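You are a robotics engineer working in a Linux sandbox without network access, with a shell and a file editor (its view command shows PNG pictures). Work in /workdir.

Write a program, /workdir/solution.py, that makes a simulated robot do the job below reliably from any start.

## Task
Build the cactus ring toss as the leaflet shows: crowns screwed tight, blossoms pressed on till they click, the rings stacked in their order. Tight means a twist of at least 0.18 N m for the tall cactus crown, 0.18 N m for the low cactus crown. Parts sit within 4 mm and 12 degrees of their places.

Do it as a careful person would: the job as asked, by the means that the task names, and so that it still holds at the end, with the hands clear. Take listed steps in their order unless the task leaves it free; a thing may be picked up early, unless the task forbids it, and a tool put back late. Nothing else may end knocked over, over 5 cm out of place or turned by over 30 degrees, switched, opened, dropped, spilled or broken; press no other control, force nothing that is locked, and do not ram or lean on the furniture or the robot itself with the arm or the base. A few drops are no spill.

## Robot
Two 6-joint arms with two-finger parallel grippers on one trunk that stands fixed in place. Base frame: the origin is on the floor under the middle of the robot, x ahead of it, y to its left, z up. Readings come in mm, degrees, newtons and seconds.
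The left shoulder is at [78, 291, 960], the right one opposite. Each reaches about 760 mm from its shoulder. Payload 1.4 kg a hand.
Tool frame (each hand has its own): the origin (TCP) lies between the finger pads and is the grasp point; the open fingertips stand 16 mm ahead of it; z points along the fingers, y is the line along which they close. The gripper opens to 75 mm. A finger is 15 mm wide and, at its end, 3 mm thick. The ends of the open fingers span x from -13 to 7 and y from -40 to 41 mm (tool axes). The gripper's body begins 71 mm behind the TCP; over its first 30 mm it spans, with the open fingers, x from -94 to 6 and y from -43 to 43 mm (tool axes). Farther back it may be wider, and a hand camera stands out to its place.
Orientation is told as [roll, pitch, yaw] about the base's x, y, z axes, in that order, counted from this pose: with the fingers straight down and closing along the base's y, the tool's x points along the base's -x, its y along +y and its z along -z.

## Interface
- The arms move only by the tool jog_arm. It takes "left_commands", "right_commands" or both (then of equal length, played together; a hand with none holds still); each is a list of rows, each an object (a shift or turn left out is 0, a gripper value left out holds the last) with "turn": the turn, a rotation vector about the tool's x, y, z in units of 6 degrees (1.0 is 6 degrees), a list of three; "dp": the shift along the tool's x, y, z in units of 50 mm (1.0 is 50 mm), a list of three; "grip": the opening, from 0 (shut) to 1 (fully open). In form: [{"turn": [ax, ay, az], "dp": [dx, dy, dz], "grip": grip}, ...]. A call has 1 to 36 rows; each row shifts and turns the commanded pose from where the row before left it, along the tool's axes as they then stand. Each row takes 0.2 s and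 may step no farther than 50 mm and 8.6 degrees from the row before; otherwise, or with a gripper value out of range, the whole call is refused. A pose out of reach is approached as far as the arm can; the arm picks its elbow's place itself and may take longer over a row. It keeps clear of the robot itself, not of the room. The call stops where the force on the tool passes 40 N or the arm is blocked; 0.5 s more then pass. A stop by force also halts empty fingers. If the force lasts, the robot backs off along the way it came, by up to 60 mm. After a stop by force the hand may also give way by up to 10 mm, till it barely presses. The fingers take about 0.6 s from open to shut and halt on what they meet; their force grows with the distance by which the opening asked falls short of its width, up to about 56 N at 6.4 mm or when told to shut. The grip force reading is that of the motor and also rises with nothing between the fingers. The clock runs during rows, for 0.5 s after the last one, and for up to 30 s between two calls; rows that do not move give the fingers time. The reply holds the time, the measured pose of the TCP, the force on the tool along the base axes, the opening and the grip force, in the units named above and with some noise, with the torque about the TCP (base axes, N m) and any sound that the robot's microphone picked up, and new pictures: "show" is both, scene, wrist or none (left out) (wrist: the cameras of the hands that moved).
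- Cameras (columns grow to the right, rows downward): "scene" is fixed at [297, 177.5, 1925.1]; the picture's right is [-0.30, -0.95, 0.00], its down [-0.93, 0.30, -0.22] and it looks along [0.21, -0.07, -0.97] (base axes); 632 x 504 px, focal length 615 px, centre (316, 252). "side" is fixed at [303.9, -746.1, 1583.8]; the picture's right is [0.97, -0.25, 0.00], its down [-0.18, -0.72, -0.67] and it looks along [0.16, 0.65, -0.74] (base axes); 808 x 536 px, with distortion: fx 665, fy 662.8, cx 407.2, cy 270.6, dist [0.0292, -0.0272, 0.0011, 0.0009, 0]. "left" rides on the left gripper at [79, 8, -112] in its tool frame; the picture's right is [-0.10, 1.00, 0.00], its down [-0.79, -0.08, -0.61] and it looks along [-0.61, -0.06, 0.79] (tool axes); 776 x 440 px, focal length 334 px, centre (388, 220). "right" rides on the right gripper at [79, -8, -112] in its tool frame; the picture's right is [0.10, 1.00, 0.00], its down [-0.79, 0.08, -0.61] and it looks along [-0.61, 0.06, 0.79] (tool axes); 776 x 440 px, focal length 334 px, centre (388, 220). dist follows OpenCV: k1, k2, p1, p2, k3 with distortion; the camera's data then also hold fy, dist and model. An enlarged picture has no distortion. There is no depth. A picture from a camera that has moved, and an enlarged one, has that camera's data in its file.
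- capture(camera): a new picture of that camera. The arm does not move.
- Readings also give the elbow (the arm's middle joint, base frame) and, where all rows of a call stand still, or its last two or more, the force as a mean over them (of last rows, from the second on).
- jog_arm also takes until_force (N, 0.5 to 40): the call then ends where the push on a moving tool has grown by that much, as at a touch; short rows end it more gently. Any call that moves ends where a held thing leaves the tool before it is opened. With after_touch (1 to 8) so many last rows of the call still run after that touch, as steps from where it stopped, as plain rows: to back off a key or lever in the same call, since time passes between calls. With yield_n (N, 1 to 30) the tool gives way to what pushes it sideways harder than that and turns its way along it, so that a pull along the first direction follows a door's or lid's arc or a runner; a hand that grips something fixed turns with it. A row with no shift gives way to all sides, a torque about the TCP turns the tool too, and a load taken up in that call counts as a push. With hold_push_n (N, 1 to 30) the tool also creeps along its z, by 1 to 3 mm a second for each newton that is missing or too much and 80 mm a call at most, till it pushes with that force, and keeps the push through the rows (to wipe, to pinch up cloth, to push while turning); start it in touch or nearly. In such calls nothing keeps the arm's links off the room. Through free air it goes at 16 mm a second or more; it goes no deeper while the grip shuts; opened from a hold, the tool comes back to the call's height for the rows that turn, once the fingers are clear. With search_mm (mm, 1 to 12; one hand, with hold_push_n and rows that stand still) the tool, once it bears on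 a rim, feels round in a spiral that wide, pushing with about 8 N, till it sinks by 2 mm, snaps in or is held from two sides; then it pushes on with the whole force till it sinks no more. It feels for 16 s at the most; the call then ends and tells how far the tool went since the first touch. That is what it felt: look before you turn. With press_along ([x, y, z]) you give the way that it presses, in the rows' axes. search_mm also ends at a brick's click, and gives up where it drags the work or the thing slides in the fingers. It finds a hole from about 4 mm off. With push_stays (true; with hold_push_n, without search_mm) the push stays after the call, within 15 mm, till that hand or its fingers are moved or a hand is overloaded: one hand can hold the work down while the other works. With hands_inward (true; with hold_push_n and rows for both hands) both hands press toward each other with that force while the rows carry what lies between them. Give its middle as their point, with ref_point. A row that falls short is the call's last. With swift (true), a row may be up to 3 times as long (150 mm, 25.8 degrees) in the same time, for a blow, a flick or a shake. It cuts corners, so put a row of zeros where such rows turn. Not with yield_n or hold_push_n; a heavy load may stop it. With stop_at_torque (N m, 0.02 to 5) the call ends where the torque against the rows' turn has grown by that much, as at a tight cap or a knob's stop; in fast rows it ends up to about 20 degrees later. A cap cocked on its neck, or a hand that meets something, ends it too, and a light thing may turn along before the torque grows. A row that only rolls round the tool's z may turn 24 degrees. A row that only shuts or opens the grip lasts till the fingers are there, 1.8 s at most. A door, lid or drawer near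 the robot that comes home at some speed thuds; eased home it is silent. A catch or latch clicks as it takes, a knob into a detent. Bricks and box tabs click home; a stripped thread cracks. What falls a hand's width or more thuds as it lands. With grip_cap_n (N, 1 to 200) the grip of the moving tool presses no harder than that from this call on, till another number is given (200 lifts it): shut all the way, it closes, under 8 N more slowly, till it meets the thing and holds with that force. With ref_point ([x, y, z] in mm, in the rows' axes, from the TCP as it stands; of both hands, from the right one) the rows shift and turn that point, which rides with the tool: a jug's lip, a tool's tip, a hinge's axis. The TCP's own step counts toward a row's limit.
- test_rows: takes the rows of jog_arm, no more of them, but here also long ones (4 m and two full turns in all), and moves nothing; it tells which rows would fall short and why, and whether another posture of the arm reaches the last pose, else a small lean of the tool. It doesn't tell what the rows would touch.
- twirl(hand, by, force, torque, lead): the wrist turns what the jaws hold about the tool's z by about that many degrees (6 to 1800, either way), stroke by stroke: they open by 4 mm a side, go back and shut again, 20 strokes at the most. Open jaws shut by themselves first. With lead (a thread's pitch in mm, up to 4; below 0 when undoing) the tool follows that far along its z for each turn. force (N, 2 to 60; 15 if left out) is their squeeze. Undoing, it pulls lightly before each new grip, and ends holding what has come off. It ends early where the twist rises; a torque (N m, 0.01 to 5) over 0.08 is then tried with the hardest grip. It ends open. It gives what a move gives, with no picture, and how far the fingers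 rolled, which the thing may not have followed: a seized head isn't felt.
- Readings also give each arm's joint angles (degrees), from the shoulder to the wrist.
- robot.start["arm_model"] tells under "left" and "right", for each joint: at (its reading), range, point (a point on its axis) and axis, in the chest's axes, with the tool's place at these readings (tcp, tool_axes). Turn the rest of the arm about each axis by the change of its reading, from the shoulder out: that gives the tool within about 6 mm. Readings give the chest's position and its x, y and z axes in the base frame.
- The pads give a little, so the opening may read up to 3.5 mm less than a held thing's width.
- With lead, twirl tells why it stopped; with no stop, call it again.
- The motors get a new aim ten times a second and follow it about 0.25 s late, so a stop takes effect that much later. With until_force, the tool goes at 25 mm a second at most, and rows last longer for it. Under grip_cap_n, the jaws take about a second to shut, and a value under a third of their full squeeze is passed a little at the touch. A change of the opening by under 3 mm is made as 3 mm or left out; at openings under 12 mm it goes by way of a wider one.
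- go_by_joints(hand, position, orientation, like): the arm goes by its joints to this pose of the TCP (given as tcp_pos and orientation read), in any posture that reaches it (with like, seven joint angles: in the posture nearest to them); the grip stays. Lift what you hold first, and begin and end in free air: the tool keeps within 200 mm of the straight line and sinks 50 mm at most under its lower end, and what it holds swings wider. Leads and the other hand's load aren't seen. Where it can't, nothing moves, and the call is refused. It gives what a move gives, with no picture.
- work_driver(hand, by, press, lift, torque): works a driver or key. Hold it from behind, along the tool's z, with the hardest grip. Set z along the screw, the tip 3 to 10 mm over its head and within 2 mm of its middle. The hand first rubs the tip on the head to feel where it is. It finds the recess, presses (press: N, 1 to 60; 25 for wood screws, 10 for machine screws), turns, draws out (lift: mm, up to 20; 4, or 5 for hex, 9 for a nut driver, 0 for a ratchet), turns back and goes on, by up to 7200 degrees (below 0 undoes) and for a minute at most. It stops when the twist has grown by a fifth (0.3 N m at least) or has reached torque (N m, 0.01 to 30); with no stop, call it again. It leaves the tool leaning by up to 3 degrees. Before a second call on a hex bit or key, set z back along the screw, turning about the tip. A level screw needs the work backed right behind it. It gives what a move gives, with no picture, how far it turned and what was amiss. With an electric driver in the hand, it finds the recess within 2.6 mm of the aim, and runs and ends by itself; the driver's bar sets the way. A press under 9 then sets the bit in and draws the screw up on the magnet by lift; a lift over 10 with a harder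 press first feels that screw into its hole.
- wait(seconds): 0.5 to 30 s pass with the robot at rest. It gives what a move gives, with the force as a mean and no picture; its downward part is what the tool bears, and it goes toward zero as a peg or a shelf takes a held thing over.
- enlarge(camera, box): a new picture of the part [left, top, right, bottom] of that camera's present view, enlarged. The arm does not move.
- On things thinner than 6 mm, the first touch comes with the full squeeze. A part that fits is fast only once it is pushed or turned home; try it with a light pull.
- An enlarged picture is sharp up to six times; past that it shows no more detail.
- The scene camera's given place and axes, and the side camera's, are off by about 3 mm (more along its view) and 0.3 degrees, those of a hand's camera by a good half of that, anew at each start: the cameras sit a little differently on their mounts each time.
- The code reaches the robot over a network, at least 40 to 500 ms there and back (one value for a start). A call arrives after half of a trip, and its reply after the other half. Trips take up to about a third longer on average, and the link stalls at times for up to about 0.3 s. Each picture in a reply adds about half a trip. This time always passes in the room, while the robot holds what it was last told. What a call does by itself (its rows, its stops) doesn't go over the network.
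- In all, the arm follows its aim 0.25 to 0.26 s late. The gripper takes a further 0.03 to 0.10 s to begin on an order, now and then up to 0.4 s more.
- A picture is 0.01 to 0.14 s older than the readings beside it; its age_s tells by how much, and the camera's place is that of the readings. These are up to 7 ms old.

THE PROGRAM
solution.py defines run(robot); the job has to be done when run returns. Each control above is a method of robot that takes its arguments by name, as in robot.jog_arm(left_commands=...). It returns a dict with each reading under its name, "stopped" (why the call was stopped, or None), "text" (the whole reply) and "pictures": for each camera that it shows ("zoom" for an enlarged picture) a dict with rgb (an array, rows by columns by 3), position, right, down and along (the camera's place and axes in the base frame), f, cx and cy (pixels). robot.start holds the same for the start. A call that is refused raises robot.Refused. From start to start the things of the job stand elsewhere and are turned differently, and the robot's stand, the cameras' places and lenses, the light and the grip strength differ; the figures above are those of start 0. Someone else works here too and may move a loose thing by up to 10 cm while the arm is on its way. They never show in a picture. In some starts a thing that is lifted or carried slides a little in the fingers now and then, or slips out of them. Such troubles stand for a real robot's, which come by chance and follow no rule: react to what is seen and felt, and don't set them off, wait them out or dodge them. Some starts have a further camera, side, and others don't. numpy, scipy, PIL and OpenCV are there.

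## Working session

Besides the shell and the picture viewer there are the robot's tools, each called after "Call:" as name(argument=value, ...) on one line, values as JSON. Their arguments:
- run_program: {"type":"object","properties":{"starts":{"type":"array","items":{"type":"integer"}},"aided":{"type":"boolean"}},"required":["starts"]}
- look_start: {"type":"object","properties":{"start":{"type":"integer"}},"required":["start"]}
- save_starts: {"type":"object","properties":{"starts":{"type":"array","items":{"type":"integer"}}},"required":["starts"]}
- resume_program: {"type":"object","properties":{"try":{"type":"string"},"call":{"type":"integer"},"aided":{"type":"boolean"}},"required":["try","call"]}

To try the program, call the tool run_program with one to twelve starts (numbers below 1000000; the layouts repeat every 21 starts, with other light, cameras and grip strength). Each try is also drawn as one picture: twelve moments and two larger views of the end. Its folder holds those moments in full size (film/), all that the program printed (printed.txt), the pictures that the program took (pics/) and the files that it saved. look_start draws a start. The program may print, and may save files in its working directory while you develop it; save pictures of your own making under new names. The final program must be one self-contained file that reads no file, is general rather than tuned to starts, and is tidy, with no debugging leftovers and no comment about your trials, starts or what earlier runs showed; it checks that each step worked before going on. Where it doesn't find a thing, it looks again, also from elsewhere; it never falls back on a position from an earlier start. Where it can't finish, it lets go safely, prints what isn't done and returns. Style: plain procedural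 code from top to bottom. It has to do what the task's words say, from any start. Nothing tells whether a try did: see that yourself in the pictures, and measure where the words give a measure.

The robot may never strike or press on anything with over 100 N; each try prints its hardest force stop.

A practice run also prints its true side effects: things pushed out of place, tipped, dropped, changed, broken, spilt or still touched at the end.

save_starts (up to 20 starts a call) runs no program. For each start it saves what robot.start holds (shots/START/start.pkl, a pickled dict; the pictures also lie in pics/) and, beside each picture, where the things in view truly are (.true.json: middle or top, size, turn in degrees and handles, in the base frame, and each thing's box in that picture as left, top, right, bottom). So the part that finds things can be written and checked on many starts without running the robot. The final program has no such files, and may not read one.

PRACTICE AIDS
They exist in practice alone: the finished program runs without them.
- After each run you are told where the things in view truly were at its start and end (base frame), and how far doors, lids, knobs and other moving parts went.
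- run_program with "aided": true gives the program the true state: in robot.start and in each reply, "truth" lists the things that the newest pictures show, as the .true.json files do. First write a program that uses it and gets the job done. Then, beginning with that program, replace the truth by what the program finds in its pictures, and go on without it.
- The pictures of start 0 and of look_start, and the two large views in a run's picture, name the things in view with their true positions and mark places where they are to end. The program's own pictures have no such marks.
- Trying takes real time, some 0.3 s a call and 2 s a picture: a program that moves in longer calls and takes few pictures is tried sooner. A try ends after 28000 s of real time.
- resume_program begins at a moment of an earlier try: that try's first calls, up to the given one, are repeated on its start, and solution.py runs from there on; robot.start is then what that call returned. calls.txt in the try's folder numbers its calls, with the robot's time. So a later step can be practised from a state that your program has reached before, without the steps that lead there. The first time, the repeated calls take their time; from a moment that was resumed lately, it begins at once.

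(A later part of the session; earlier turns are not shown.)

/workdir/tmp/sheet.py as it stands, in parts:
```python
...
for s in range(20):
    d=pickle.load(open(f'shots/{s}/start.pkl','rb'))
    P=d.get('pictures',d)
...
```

View /workdir/tmp/sheet0.png

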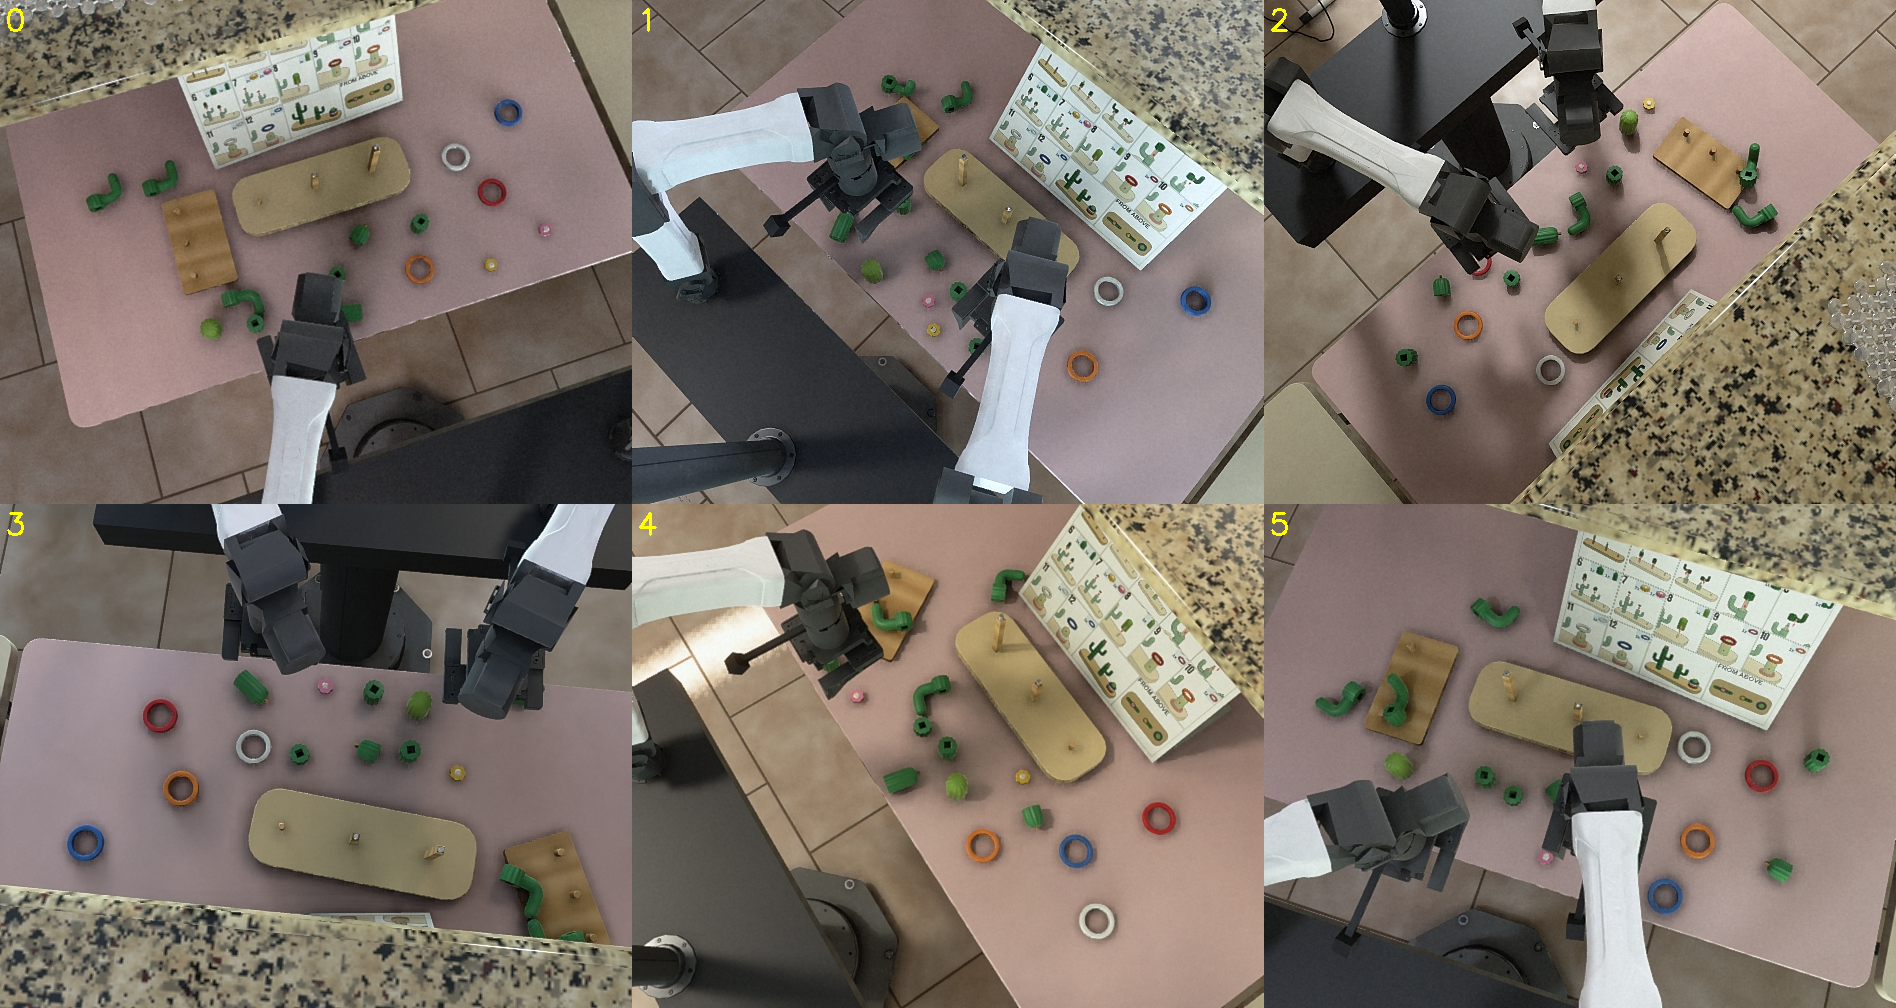

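View /workdir/tmp/sheet1.png

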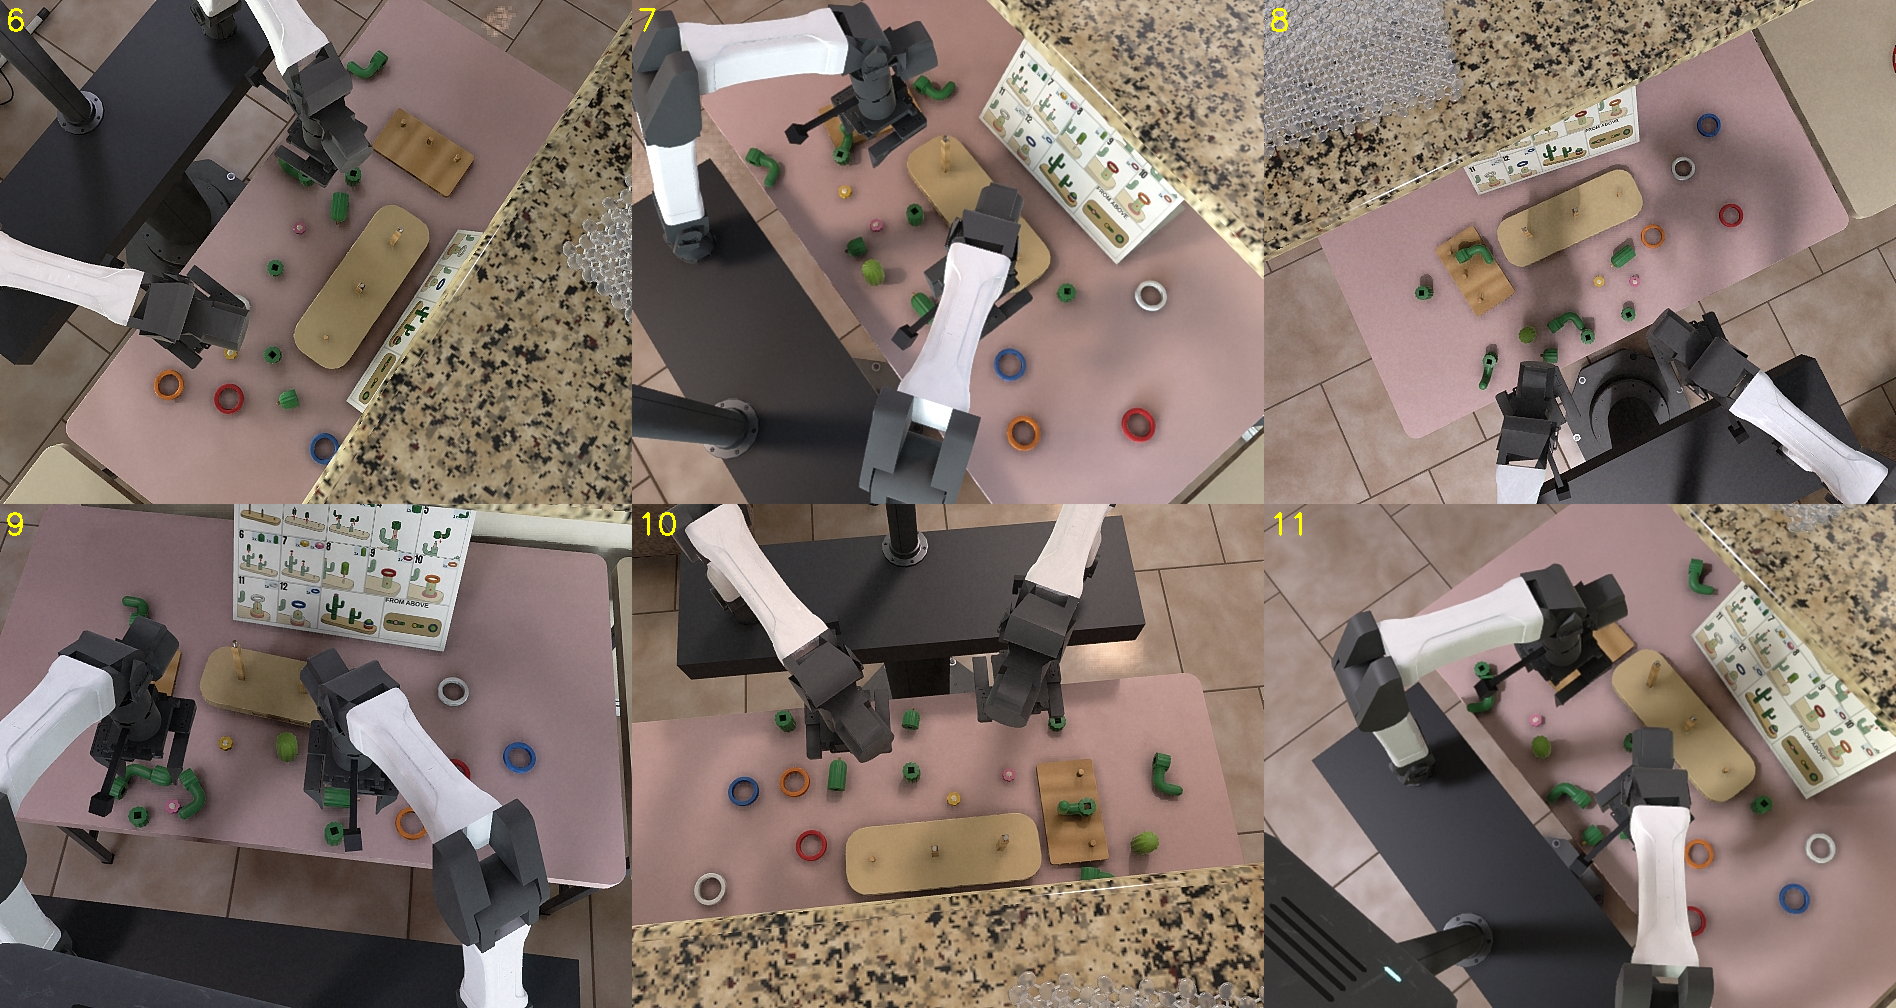

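```bash
cd /workdir; cat > solution.py <<'E'
import numpy as np, cv2
def run(robot):
    print(robot.start.get('truth'))
    def save(name, r):
        p=r['pictures']['zoom']
        print(name, p['rgb'].shape, {k:v for k,v in p.items() if k!='rgb'})
        cv2.imwrite(name+'.png', p['rgb'][:,:,::-1])
    save('a', robot.enlarge(camera='scene', box=[220,0,480,160]))
    save('b', robot.enlarge(camera='side', box=[420,60,730,380]))
    save('c', robot.enlarge(camera='side', box=[470,60,610,200]))
    save('d', robot.enlarge(camera='side', box=[560,120,700,260]))
    save('e', robot.enlarge(camera='side', box=[420,150,560,290]))
    save('f', robot.enlarge(camera='side', box=[490,230,630,370]))
    save('g', robot.enlarge(camera='side', box=[170,140,490,400]))
E
```

```text
(no output)
```

Call:
run_program(starts=[1], aided=true)

```text
start 1: the program ran to its end; ended at 2 s after 7 calls; force stops 0; side effects: none; picture: runs/003_start1/film.png
truly, at the start (base frame, mm): game board middle [555.0, 30.0, 795.0], turned -90.0 degrees; long trunk piece middle [438.0, 193.0, 740.0], turned 58.0 degrees; cactus arm middle [702.0, 291.0, 734.0], turned -30.0 degrees; short trunk piece middle [330.0, -116.0, 731.0], turned 122.0 degrees; cactus arm middle [628.0, 395.0, 750.0], turned -67.0 degrees; long trunk piece middle [382.0, -17.0, 740.0], turned -86.0 degrees; cactus arm middle [540.0, 294.0, 746.0], turned -82.0 degrees; barrel cactus middle [294.0, 133.0, 752.0], turned -156.0 degrees; toss ring middle [425.0, -145.0, 725.0], turned -36.0 degrees; toss ring middle [443.0, -285.0, 725.0], turned 12.0 degrees; toss ring middle [592.0, -229.0, 725.0], turned 6.0 degrees; toss ring middle [696.0, -366.0, 725.0], turned 1.0 degrees; tall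 cactus crown middle [322.0, 249.0, 737.0], turned -63.0 degrees; cactus blossom middle [331.0, 15.0, 727.0], turned 121.0 degrees; low cactus crown middle [397.0, 56.0, 737.0], turned -15.0 degrees; cactus blossom middle [297.0, -33.0, 727.0], turned -16.0 degrees
truly, at the end (base frame, mm): game board middle [555.0, 30.0, 795.0], turned -90.0 degrees; long trunk piece middle [438.0, 193.0, 740.0], turned 58.0 degrees; cactus arm middle [702.0, 291.0, 734.0], turned -30.0 degrees; short trunk piece middle [330.0, -116.0, 731.0], turned 122.0 degrees; cactus arm middle [628.0, 395.0, 750.0], turned -67.0 degrees; long trunk piece middle [382.0, -17.0, 740.0], turned -86.0 degrees; cactus arm middle [540.0, 294.0, 746.0], turned -82.0 degrees; barrel cactus middle [294.0, 133.0, 752.0], turned -156.0 degrees; toss ring middle [425.0, -145.0, 725.0], turned -36.0 degrees; toss ring middle [443.0, -285.0, 725.0], turned 12.0 degrees; toss ring middle [592.0, -229.0, 725.0], turned 6.0 degrees; toss ring middle [696.0, -366.0, 725.0], turned 1.0 degrees; tall cactus crown middle [322.0, 249.0, 737.0], turned -63.0 degrees; cactus blossom middle [331.0, 15.0, 727.0], turned 121.0 degrees; low cactus crown middle [397.0, 56.0, 737.0], turned -15.0 degrees; cactus blossom middle [297.0, -33.0, 727.0], turned -16.0 degrees
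_z': [720.0, 731.0]}, {'name': 'toss ring', 'centre': [696.0, -366.0, 725.0], 'size': [58.0, 58.0, 11.0], 'yaw': 1.0, 'tilt': 0, 'foot_top_z': [720.0, 731.0]}, {'name': 'tall cactus crown', 'centre': [322.0, 249.0, 737.0], 'size': [34.0, 34.0, 65.0], 'yaw': -63.0, 'tilt': 90, 'foot_top_z': [720.0, 754.0]}, {'name': 'cactus blossom', 'centre': [331.0, 15.0, 727.0], 'size': [25.0, 24.0, 14.0], 'yaw': 121.0, 'tilt': 0, 'foot_top_z': [720.0, 734.0]}, {'name': 'low cactus crown', 'centre': [397.0, 56.0, 737.0], 'size': [34.0, 34.0, 41.0], 'yaw': -15.0, 'tilt': 90, 'foot_top_z': [720.0, 754.0]}, {'name': 'cactus blossom', 'centre': [297.0, -33.0, 727.0], 'size': [25.0, 24.0, 14.0], 'yaw': -16.0, 'tilt': 0, 'foot_top_z': [720.0, 734.0]}]
a (504, 632, 3) {'position': array([ 184.3, -176.8, 1828.3]), 'right': array([ 0.6889, -0.7248,  0.    ]), 'down': array([-0.6922, -0.6579, -0.2966]), 'along': array([ 0.215 ,  0.2044, -0.955 ]), 'f': 1385.6, 'cx': 233.4, 'cy': 612.6, 'age_s': 0.044}
b (539, 808, 3) {'position': array([ 172.7, -769.9, 1413.3]), 'right': array([ 0.8932, -0.4497,  0.    ]), 'down': array([-0.2695, -0.5353, -0.8005]), 'along': array([ 0.36  ,  0.715 , -0.5993]), 'f': 1189.2, 'cx': 123.7, 'cy': 354.4, 'age_s': 0.033}
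c (539, 808, 3) {'position': array([ 172.7, -769.9, 1413.3]), 'right': array([ 0.8932, -0.4497,  0.    ]), 'down': array([-0.2695, -0.5353, -0.8005]), 'along': array([ 0.36  ,  0.715 , -0.5993]), 'f': 2719.4, 'cx': -104.7, 'cy': 810.2, 'age_s': 0.023}
d (539, 808, 3) {'position': array([ 172.7, -769.9, 1413.3]), 'right': array([ 0.8932, -0.4497,  0.    ]), 'down': array([-0.2695, -0.5353, -0.8005]), 'along': array([ 0.36  ,  0.715 , -0.5993]), 'f': 2719.4, 'cx': -448.3, 'cy': 579.4, 'age_s': 0.033}
e (539, 808, 3) {'position': array([ 172.7, -769.9, 1413.3]), 'right': array([ 0.8932, -0.4497,  0.    ]), 'down': array([-0.2695, -0.5353, -0.8005]), 'along': array([ 0.36  ,  0.715 , -0.5993]), 'f': 2714.7, 'cx': 86.8, 'cy': 463.9, 'age_s': 0.023}
f (539, 808, 3) {'position': array([ 172.7, -769.9, 1413.3]), 'right': array([ 0.8932, -0.4497,  0.    ]), 'down': array([-0.2695, -0.5353, -0.8005]), 'along': array([ 0.36  ,  0.715 , -0.5993]), 'f': 2717.8, 'cx': -181.0, 'cy': 156.2, 'age_s': 0.043}
g (539, 808, 3) {'position': array([ 172.7, -769.9, 1413.3]), 'right': array([ 0.8932, -0.4497,  0.    ]), 'down': array([-0.2695, -0.5353, -0.8005]), 'along': array([ 0.36  ,  0.715 , -0.5993]), 'f': 1463.4, 'cx': 563.1, 'cy': 270.7, 'age_s': 0.043}
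```

```bash
cd /workdir; ls -R runs/003_start1; cat runs/003_start1/calls.txt
```

```text
runs/003_start1:
a.png
b.png
c.png
calls.txt
d.png
e.png
f.png
film
film.png
g.png
pics
printed.txt
solution.py

runs/003_start1/film:
00_0s.png
01_0s.png
02_0s.png
03_0s.png
04_0s.png
05_0s.png
06_2s.png
07_2s.png
08_2s.png
09_2s.png
10_2s.png
11_2s.png

runs/003_start1/pics:
000_left.json
000_left.png
000_right.json
000_right.png
000_scene.json
000_scene.png
000_side.json
000_side.png
001_zoom.json
001_zoom.png
002_zoom.json
002_zoom.png
003_zoom.json
003_zoom.png
004_zoom.json
004_zoom.png
005_zoom.json
005_zoom.png
006_zoom.json
006_zoom.png
007_zoom.json
007_zoom.png
1 0.2 s enlarge
2 0.5 s enlarge
3 0.8 s enlarge
4 1.1 s enlarge
5 1.4 s enlarge
6 1.7 s enlarge
7 2.0 s enlarge
```

View /workdir/runs/003_start1/film.png

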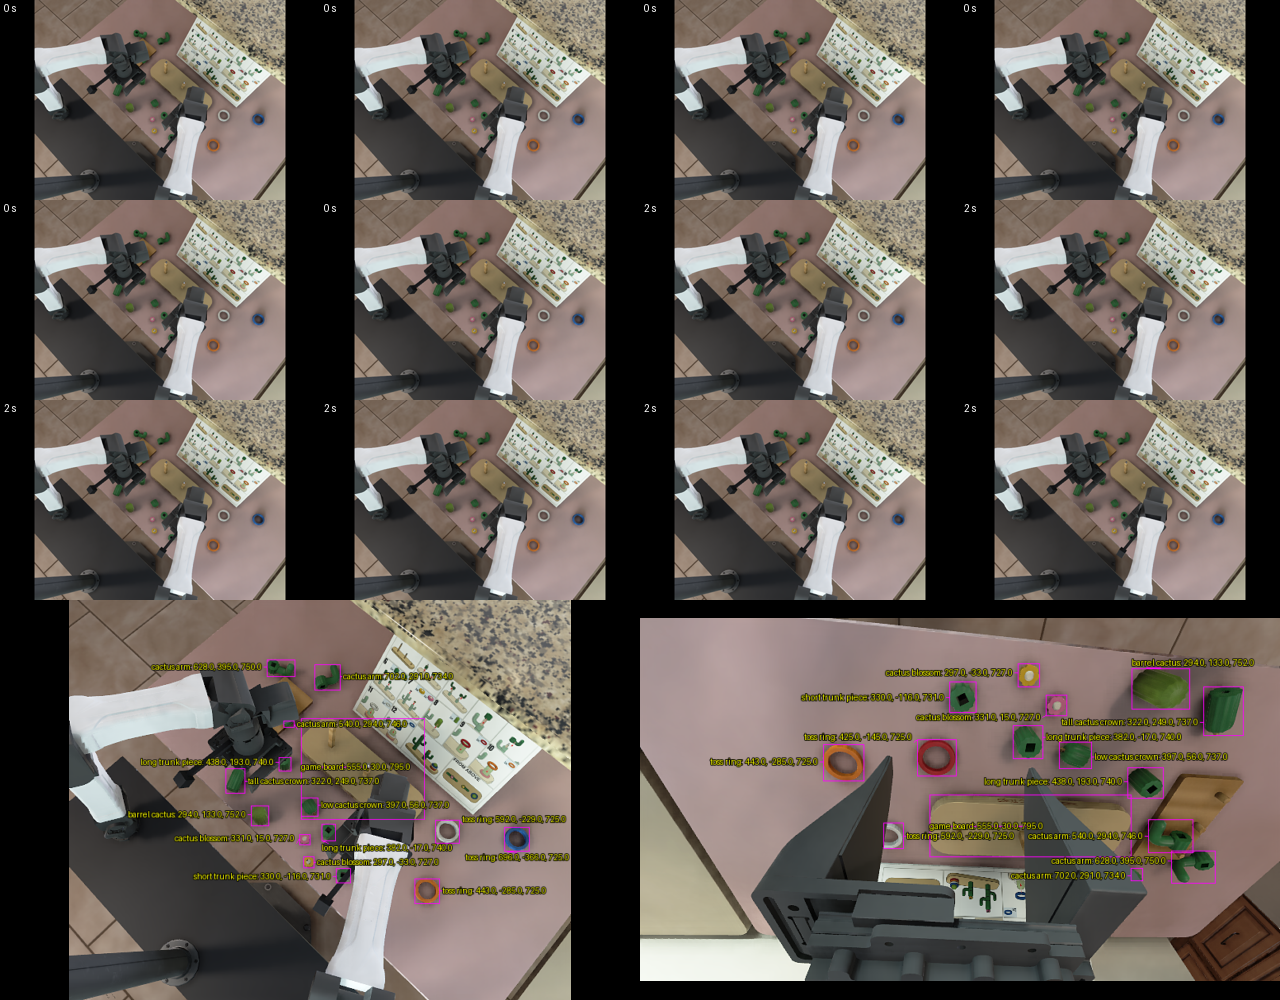

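View /workdir/runs/003_start1/b.png

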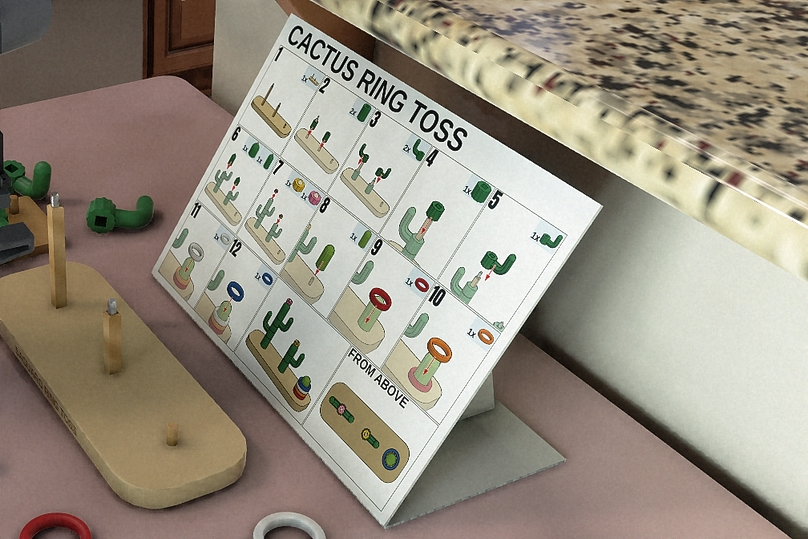

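View /workdir/runs/003_start1/g.png

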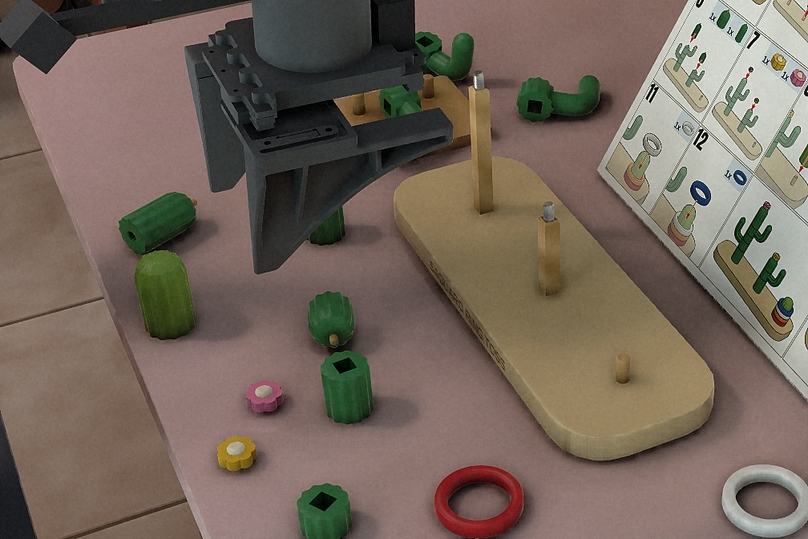

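```bash
cd /workdir; cat > tmp/sheet2.py <<'E'
import pickle, numpy as np, cv2, json, glob
ims=[]
for s in range(20):
    d=pickle.load(open(f'shots/{s}/start.pkl','rb'))
    p=d['pictures']['side']
    print(s, p['position'], p['along'], p['f'], d['left_tcp_pos'], d['right_tcp_pos'], d['left_orientation'], d['right_orientation'], d['pictures']['left']['f'], d['pictures']['right']['f'],d['pictures']['left']['rgb'].shape)
    im=p['rgb'][:,:,::-1].copy()
    cv2.putText(im,str(s),(5,30),0,1,(0,255,255),2)
    ims.append(cv2.resize(im,(404,268)))
cv2.imwrite(f'tmp/sheet_side.png',np.vstack([np.hstack(ims[k:k+4]) for k in range(0,20,4)]))
E
python3 tmp/sheet2.py
```

```text
0 [ 303.9 -746.1 1583.8] [ 0.1646  0.6499 -0.742 ] 665.0 [290.8, 163.3, 1014.8] [268.8, -450.5, 987.6] [-0.6, 0.0, -0.1] [-0.8, 0.4, -0.2] 333.5 333.5 (440, 776, 3)
1 [ 172.7 -769.9 1413.3] [ 0.36    0.715  -0.5993] 707.8 [299.3, 150.9, 995.1] [306.8, -129.9, 985.5] [0.3, -0.5, -0.3] [0.6, -0.1, 0.2] 333.5 333.5 (440, 776, 3)
2 [ 363.7 -768.  1518.3] [ 0.1215  0.6373 -0.761 ] 566.2 [324.9, 72.4, 946.3] [362.9, -156.4, 945.5] [-0.7, -0.1, -0.3] [0.6, -0.2, 0.1] 333.5 333.5 (440, 776, 3)
3 [  89.   696.5 1495.8] [ 0.3757 -0.6294 -0.6802] 684.0 [356.2, 172.0, 945.4] [317.1, -108.4, 945.2] [0.2, -0.4, -0.3] [0.0, -0.7, 0.2] 333.5 333.5 (440, 776, 3)
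4 [ 736.2 -842.2 1430.1] [-0.2206  0.7758 -0.5912] 719.7 [360.2, 241.1, 944.8] [356.4, -484.2, 944.7] [0.3, -0.1, -0.2] [-1.1, -0.2, -0.3] 333.5 333.5 (440, 776, 3)
5 [ -28.2 -954.9 1689. ] [ 0.4487  0.5878 -0.6732] 719.7 [267.1, 49.5, 945.6] [351.6, -180.1, 944.8] [-0.7, 0.2, -0.3] [0.6, -0.2, 0.0] 333.5 333.5 (440, 776, 3)
6 [ 101.9 -600.  2001.4] [ 0.251   0.4282 -0.8681] 719.7 [356.1, 171.8, 945.3] [356.1, -170.2, 945.1] [0.4, -0.2, -0.1] [0.5, -0.1, 0.1] 333.5 333.5 (440, 776, 3)
7 [  80.5 1094.5 1605.5] [ 0.2444 -0.7249 -0.644 ] 719.7 [376.9, 238.3, 944.6] [324.1, -82.2, 944.9] [0.6, -0.1, -0.2] [-0.3, -0.4, 0.3] 333.5 333.5 (440, 776, 3)
8 [ 199.3 -786.8 1533.7] [ 0.2988  0.6232 -0.7227] 653.1 [314.9, 110.5, 945.4] [287.8, -169.2, 990.6] [-0.6, -0.1, -0.3] [0.6, -0.2, 0.0] 333.5 333.5 (440, 776, 3)
9 [   48.2 -1022.1  1737.3] [ 0.3193  0.6774 -0.6627] 719.7 [338.6, 206.6, 944.2] [324.8, -81.2, 945.0] [0.4, -0.3, -0.1] [-0.1, -0.5, 0.3] 333.5 333.5 (440, 776, 3)
10 [ 146.4  754.6 1543.2] [ 0.2862 -0.6097 -0.7391] 617.9 [298.8, 147.2, 981.5] [315.7, -104.7, 945.3] [-0.6, 0.2, -0.2] [0.6, 0.1, 0.3] 333.5 333.5 (440, 776, 3)
11 [ 128.5 -755.  1486.9] [ 0.2034  0.7181 -0.6655] 654.0 [318.8, 235.2, 988.7] [270.3, -29.8, 944.5] [0.5, -0.2, 0.0] [0.3, 0.2, 0.2] 333.5 333.5 (440, 776, 3)
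12 [ 260.5 -694.5 1597.9] [ 0.0737  0.5778 -0.8129] 550.0 [299.7, 255.0, 969.2] [274.1, -11.3, 944.4] [-0.4, 0.3, -0.2] [0.0, -0.5, 0.2] 333.5 333.5 (440, 776, 3)
13 [ 629.2 -841.1 1469.3] [-0.2096  0.7064 -0.6761] 613.3 [370.7, 221.9, 944.9] [313.7, -113.0, 946.3] [-0.6, 0.0, -0.2] [0.6, 0.0, 0.2] 333.5 333.5 (440, 776, 3)
14 [  129.9 -1423.5  1923.7] [ 0.1344  0.7288 -0.6714] 719.7 [273.9, 4.3, 946.1] [296.0, -259.4, 1023.7] [0.0, -0.6, -0.4] [0.4, 0.2, 0.1] 333.5 333.5 (440, 776, 3)
15 [ 405.7 -679.2 1527.6] [ 0.0216  0.6156 -0.7878] 569.5 [362.3, 157.2, 945.2] [256.1, -91.6, 1008.0] [-0.8, -0.3, -0.3] [0.5, 0.2, 0.2] 333.5 333.5 (440, 776, 3)
16 [  72.7  963.4 1226.3] [ 0.4553 -0.7678 -0.4507] 719.7 [337.6, 208.3, 944.2] [323.1, -72.9, 944.6] [0.4, -0.4, 0.1] [0.0, 0.6, 0.2] 333.5 333.5 (440, 776, 3)
17 [ 199.1 -908.8 1415.1] [ 0.2017  0.7416 -0.6398] 701.5 [379.5, 443.2, 945.1] [387.4, -279.1, 944.2] [1.0, -0.8, 0.2] [0.5, 0.0, 0.0] 333.5 333.5 (440, 776, 3)
18 [-125.6 -969.8 1573.4] [ 0.4735  0.6627 -0.5802] 719.7 [303.6, 139.1, 978.3] [314.4, -110.5, 946.1] [-0.4, 0.1, 0.0] [0.7, -0.1, 0.2] 333.5 333.5 (440, 776, 3)
19 [  63.6 -999.3 1679.9] [ 0.3502  0.6517 -0.6728] 719.7 [262.8, 69.5, 985.8] [295.5, -155.4, 993.7] [-0.8, 0.1, -0.2] [0.6, 0.0, 0.1] 333.5 333.5 (440, 776, 3)
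```

View /workdir/tmp/sheet_side.png

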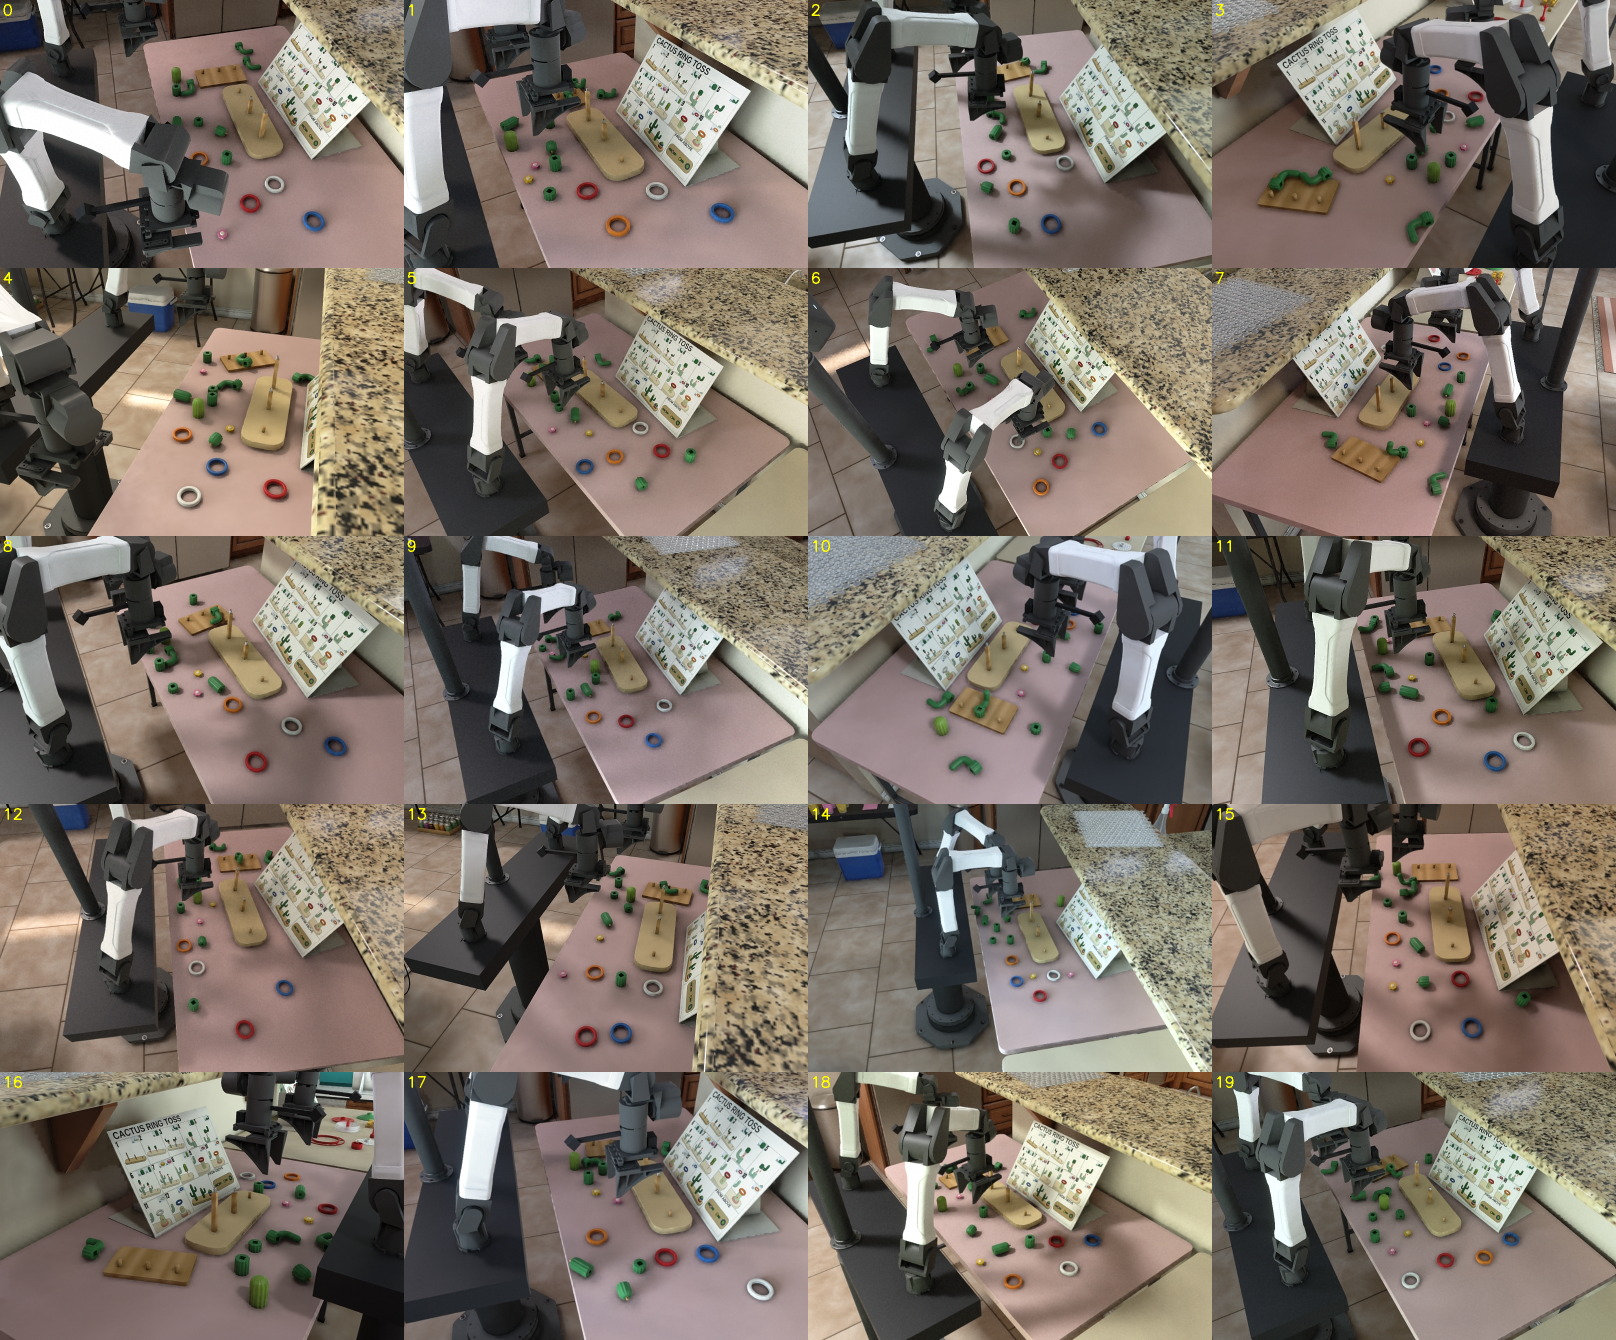

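```bash
cd /workdir; cat > solution.py <<'E'
import numpy as np, cv2
def run(robot):
    def save(name, r):
        p=r['pictures']['zoom']
        cv2.imwrite(name+'.png', p['rgb'][:,:,::-1])
    if robot.start['pictures']['side']['position'][1]>0:
        save('a', robot.enlarge(camera='side', box=[210,70,360,170]))
        save('b', robot.enlarge(camera='side', box=[320,70,470,170]))
        save('c', robot.enlarge(camera='side', box=[225,130,375,230]))
        save('d', robot.enlarge(camera='side', box=[330,120,480,220]))
    else:
        save('a', robot.enlarge(camera='scene', box=[228,0,358,104]))
        save('b', robot.enlarge(camera='scene', box=[350,0,480,104]))
        save('c', robot.enlarge(camera='scene', box=[228,45,358,149]))
        save('d', robot.enlarge(camera='scene', box=[315,70,455,160]))
E
```

```text
(no output)
```

Call:
run_program(starts=[9,16])

```text
start 9: the program ran to its end; ended at 3 s after 4 calls; force stops 0; side effects: none; picture: runs/004_start9/film.png
truly, at the start (base frame, mm): game board middle [607.0, 31.0, 795.0], turned -97.0 degrees; long trunk piece middle [339.0, -68.0, 740.0], turned 24.0 degrees; cactus arm middle [743.0, 375.0, 734.0], turned -4.0 degrees; short trunk piece middle [332.0, 272.0, 731.0], turned -167.0 degrees; cactus arm middle [392.0, 299.0, 734.0], turned -15.0 degrees; long trunk piece middle [464.0, -28.0, 740.0], turned -55.0 degrees; cactus arm middle [382.0, 199.0, 734.0], turned -138.0 degrees; barrel cactus middle [487.0, 33.0, 752.0], turned 7.0 degrees; toss ring middle [477.0, -270.0, 725.0], turned -33.0 degrees; toss ring middle [377.0, -201.0, 725.0], turned 109.0 degrees; toss ring middle [646.0, -263.0, 725.0], turned -119.0 degrees; toss ring middle [524.0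, -387.0, 725.0], turned 141.0 degrees; tall cactus crown middle [406.0, -74.0, 737.0], turned -177.0 degrees; cactus blossom middle [359.0, 219.0, 727.0], turned -82.0 degrees; low cactus crown middle [408.0, 240.0, 737.0], turned 169.0 degrees; cactus blossom middle [489.0, 147.0, 727.0], turned 134.0 degrees
truly, at the end (base frame, mm): game board middle [607.0, 31.0, 795.0], turned -97.0 degrees; long trunk piece middle [339.0, -68.0, 740.0], turned 24.0 degrees; cactus arm middle [743.0, 375.0, 734.0], turned -4.0 degrees; short trunk piece middle [332.0, 272.0, 731.0], turned -167.0 degrees; cactus arm middle [392.0, 299.0, 734.0], turned -15.0 degrees; long trunk piece middle [464.0, -28.0, 740.0], turned -55.0 degrees; cactus arm middle [382.0, 199.0, 734.0], turned -138.0 degrees; barrel cactus middle [487.0, 33.0, 752.0], turned 7.0 degrees; toss ring middle [477.0, -270.0, 725.0], turned -33.0 degrees; toss ring middle [377.0, -201.0, 725.0], turned 109.0 degrees; toss ring middle [646.0, -263.0, 725.0], turned -119.0 degrees; toss ring middle [524.0, -387.0, 725.0], turned 141.0 degrees; tall cactus crown middle [406.0, -74.0, 737.0], turned -177.0 degrees; cactus blossom middle [359.0, 219.0, 727.0], turned -82.0 degrees; low cactus crown middle [408.0, 240.0, 737.0], turned 169.0 degrees; cactus blossom middle [489.0, 147.0, 727.0], turned 134.0 degrees

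start 16: the program ran to its end; ended at 1 s after 4 calls; force stops 0; side effects: none; picture: runs/004_start16/film.png
truly, at the start (base frame, mm): game board middle [467.0, 143.0, 795.0], turned -89.0 degrees; long trunk piece middle [340.0, 343.0, 740.0], turned 3.0 degrees; cactus arm middle [196.0, 129.0, 734.0], turned -34.0 degrees; short trunk piece middle [352.0, 242.0, 731.0], turned -160.0 degrees; cactus arm middle [301.0, 173.0, 734.0], turned -108.0 degrees; long trunk piece middle [478.0, -76.0, 740.0], turned 159.0 degrees; cactus arm middle [699.0, 461.0, 734.0], turned -81.0 degrees; barrel cactus middle [268.0, 419.0, 752.0], turned 165.0 degrees; toss ring middle [249.0, -72.0, 725.0], turned 131.0 degrees; toss ring middle [427.0, -271.0, 725.0], turned -62.0 degrees; toss ring middle [572.0, -194.0, 725.0], turned 163.0 degrees; toss ring middle [477.0, -157.0, 725.0], turned -142.0 degrees; tall cactus crown middle [355.0, -137.0, 737.0], turned -161.0 degrees; cactus blossom middle [369.0, -40.0, 727.0], turned -43.0 degrees; low cactus crown middle [210.0, 303.0, 737.0], turned -121.0 degrees; cactus blossom middle [278.0, 30.0, 727.0], turned 42.0 degrees
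truly, at the end (base frame, mm): game board middle [467.0, 143.0, 795.0], turned -89.0 degrees; long trunk piece middle [340.0, 343.0, 740.0], turned 3.0 degrees; cactus arm middle [196.0, 129.0, 734.0], turned -34.0 degrees; short trunk piece middle [352.0, 242.0, 731.0], turned -160.0 degrees; cactus arm middle [301.0, 173.0, 734.0], turned -108.0 degrees; long trunk piece middle [478.0, -76.0, 740.0], turned 159.0 degrees; cactus arm middle [699.0, 461.0, 734.0], turned -81.0 degrees; barrel cactus middle [268.0, 419.0, 752.0], turned 165.0 degrees; toss ring middle [249.0, -72.0, 725.0], turned 131.0 degrees; toss ring middle [427.0, -271.0, 725.0], turned -62.0 degrees; toss ring middle [572.0, -194.0, 725.0], turned 163.0 degrees; toss ring middle [477.0, -157.0, 725.0], turned -142.0 degrees; tall cactus crown middle [355.0, -137.0, 737.0], turned -161.0 degrees; cactus blossom middle [369.0, -40.0, 727.0], turned -43.0 degrees; low cactus crown middle [210.0, 303.0, 737.0], turned -121.0 degrees; cactus blossom middle [278.0, 30.0, 727.0], turned 42.0 degrees
```

```bash
cd /workdir; python3 -c "
import cv2, numpy as np
for r in ('004_start9','004_start16'):
    g=[cv2.imread(f'runs/{r}/{k}.png') for k in 'abcd']
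    cv2.imwrite(f'tmp/{r}.png',np.vstack([np.hstack(g[:2]),np.hstack(g[2:])]))
"
```

```text
(no output)
```

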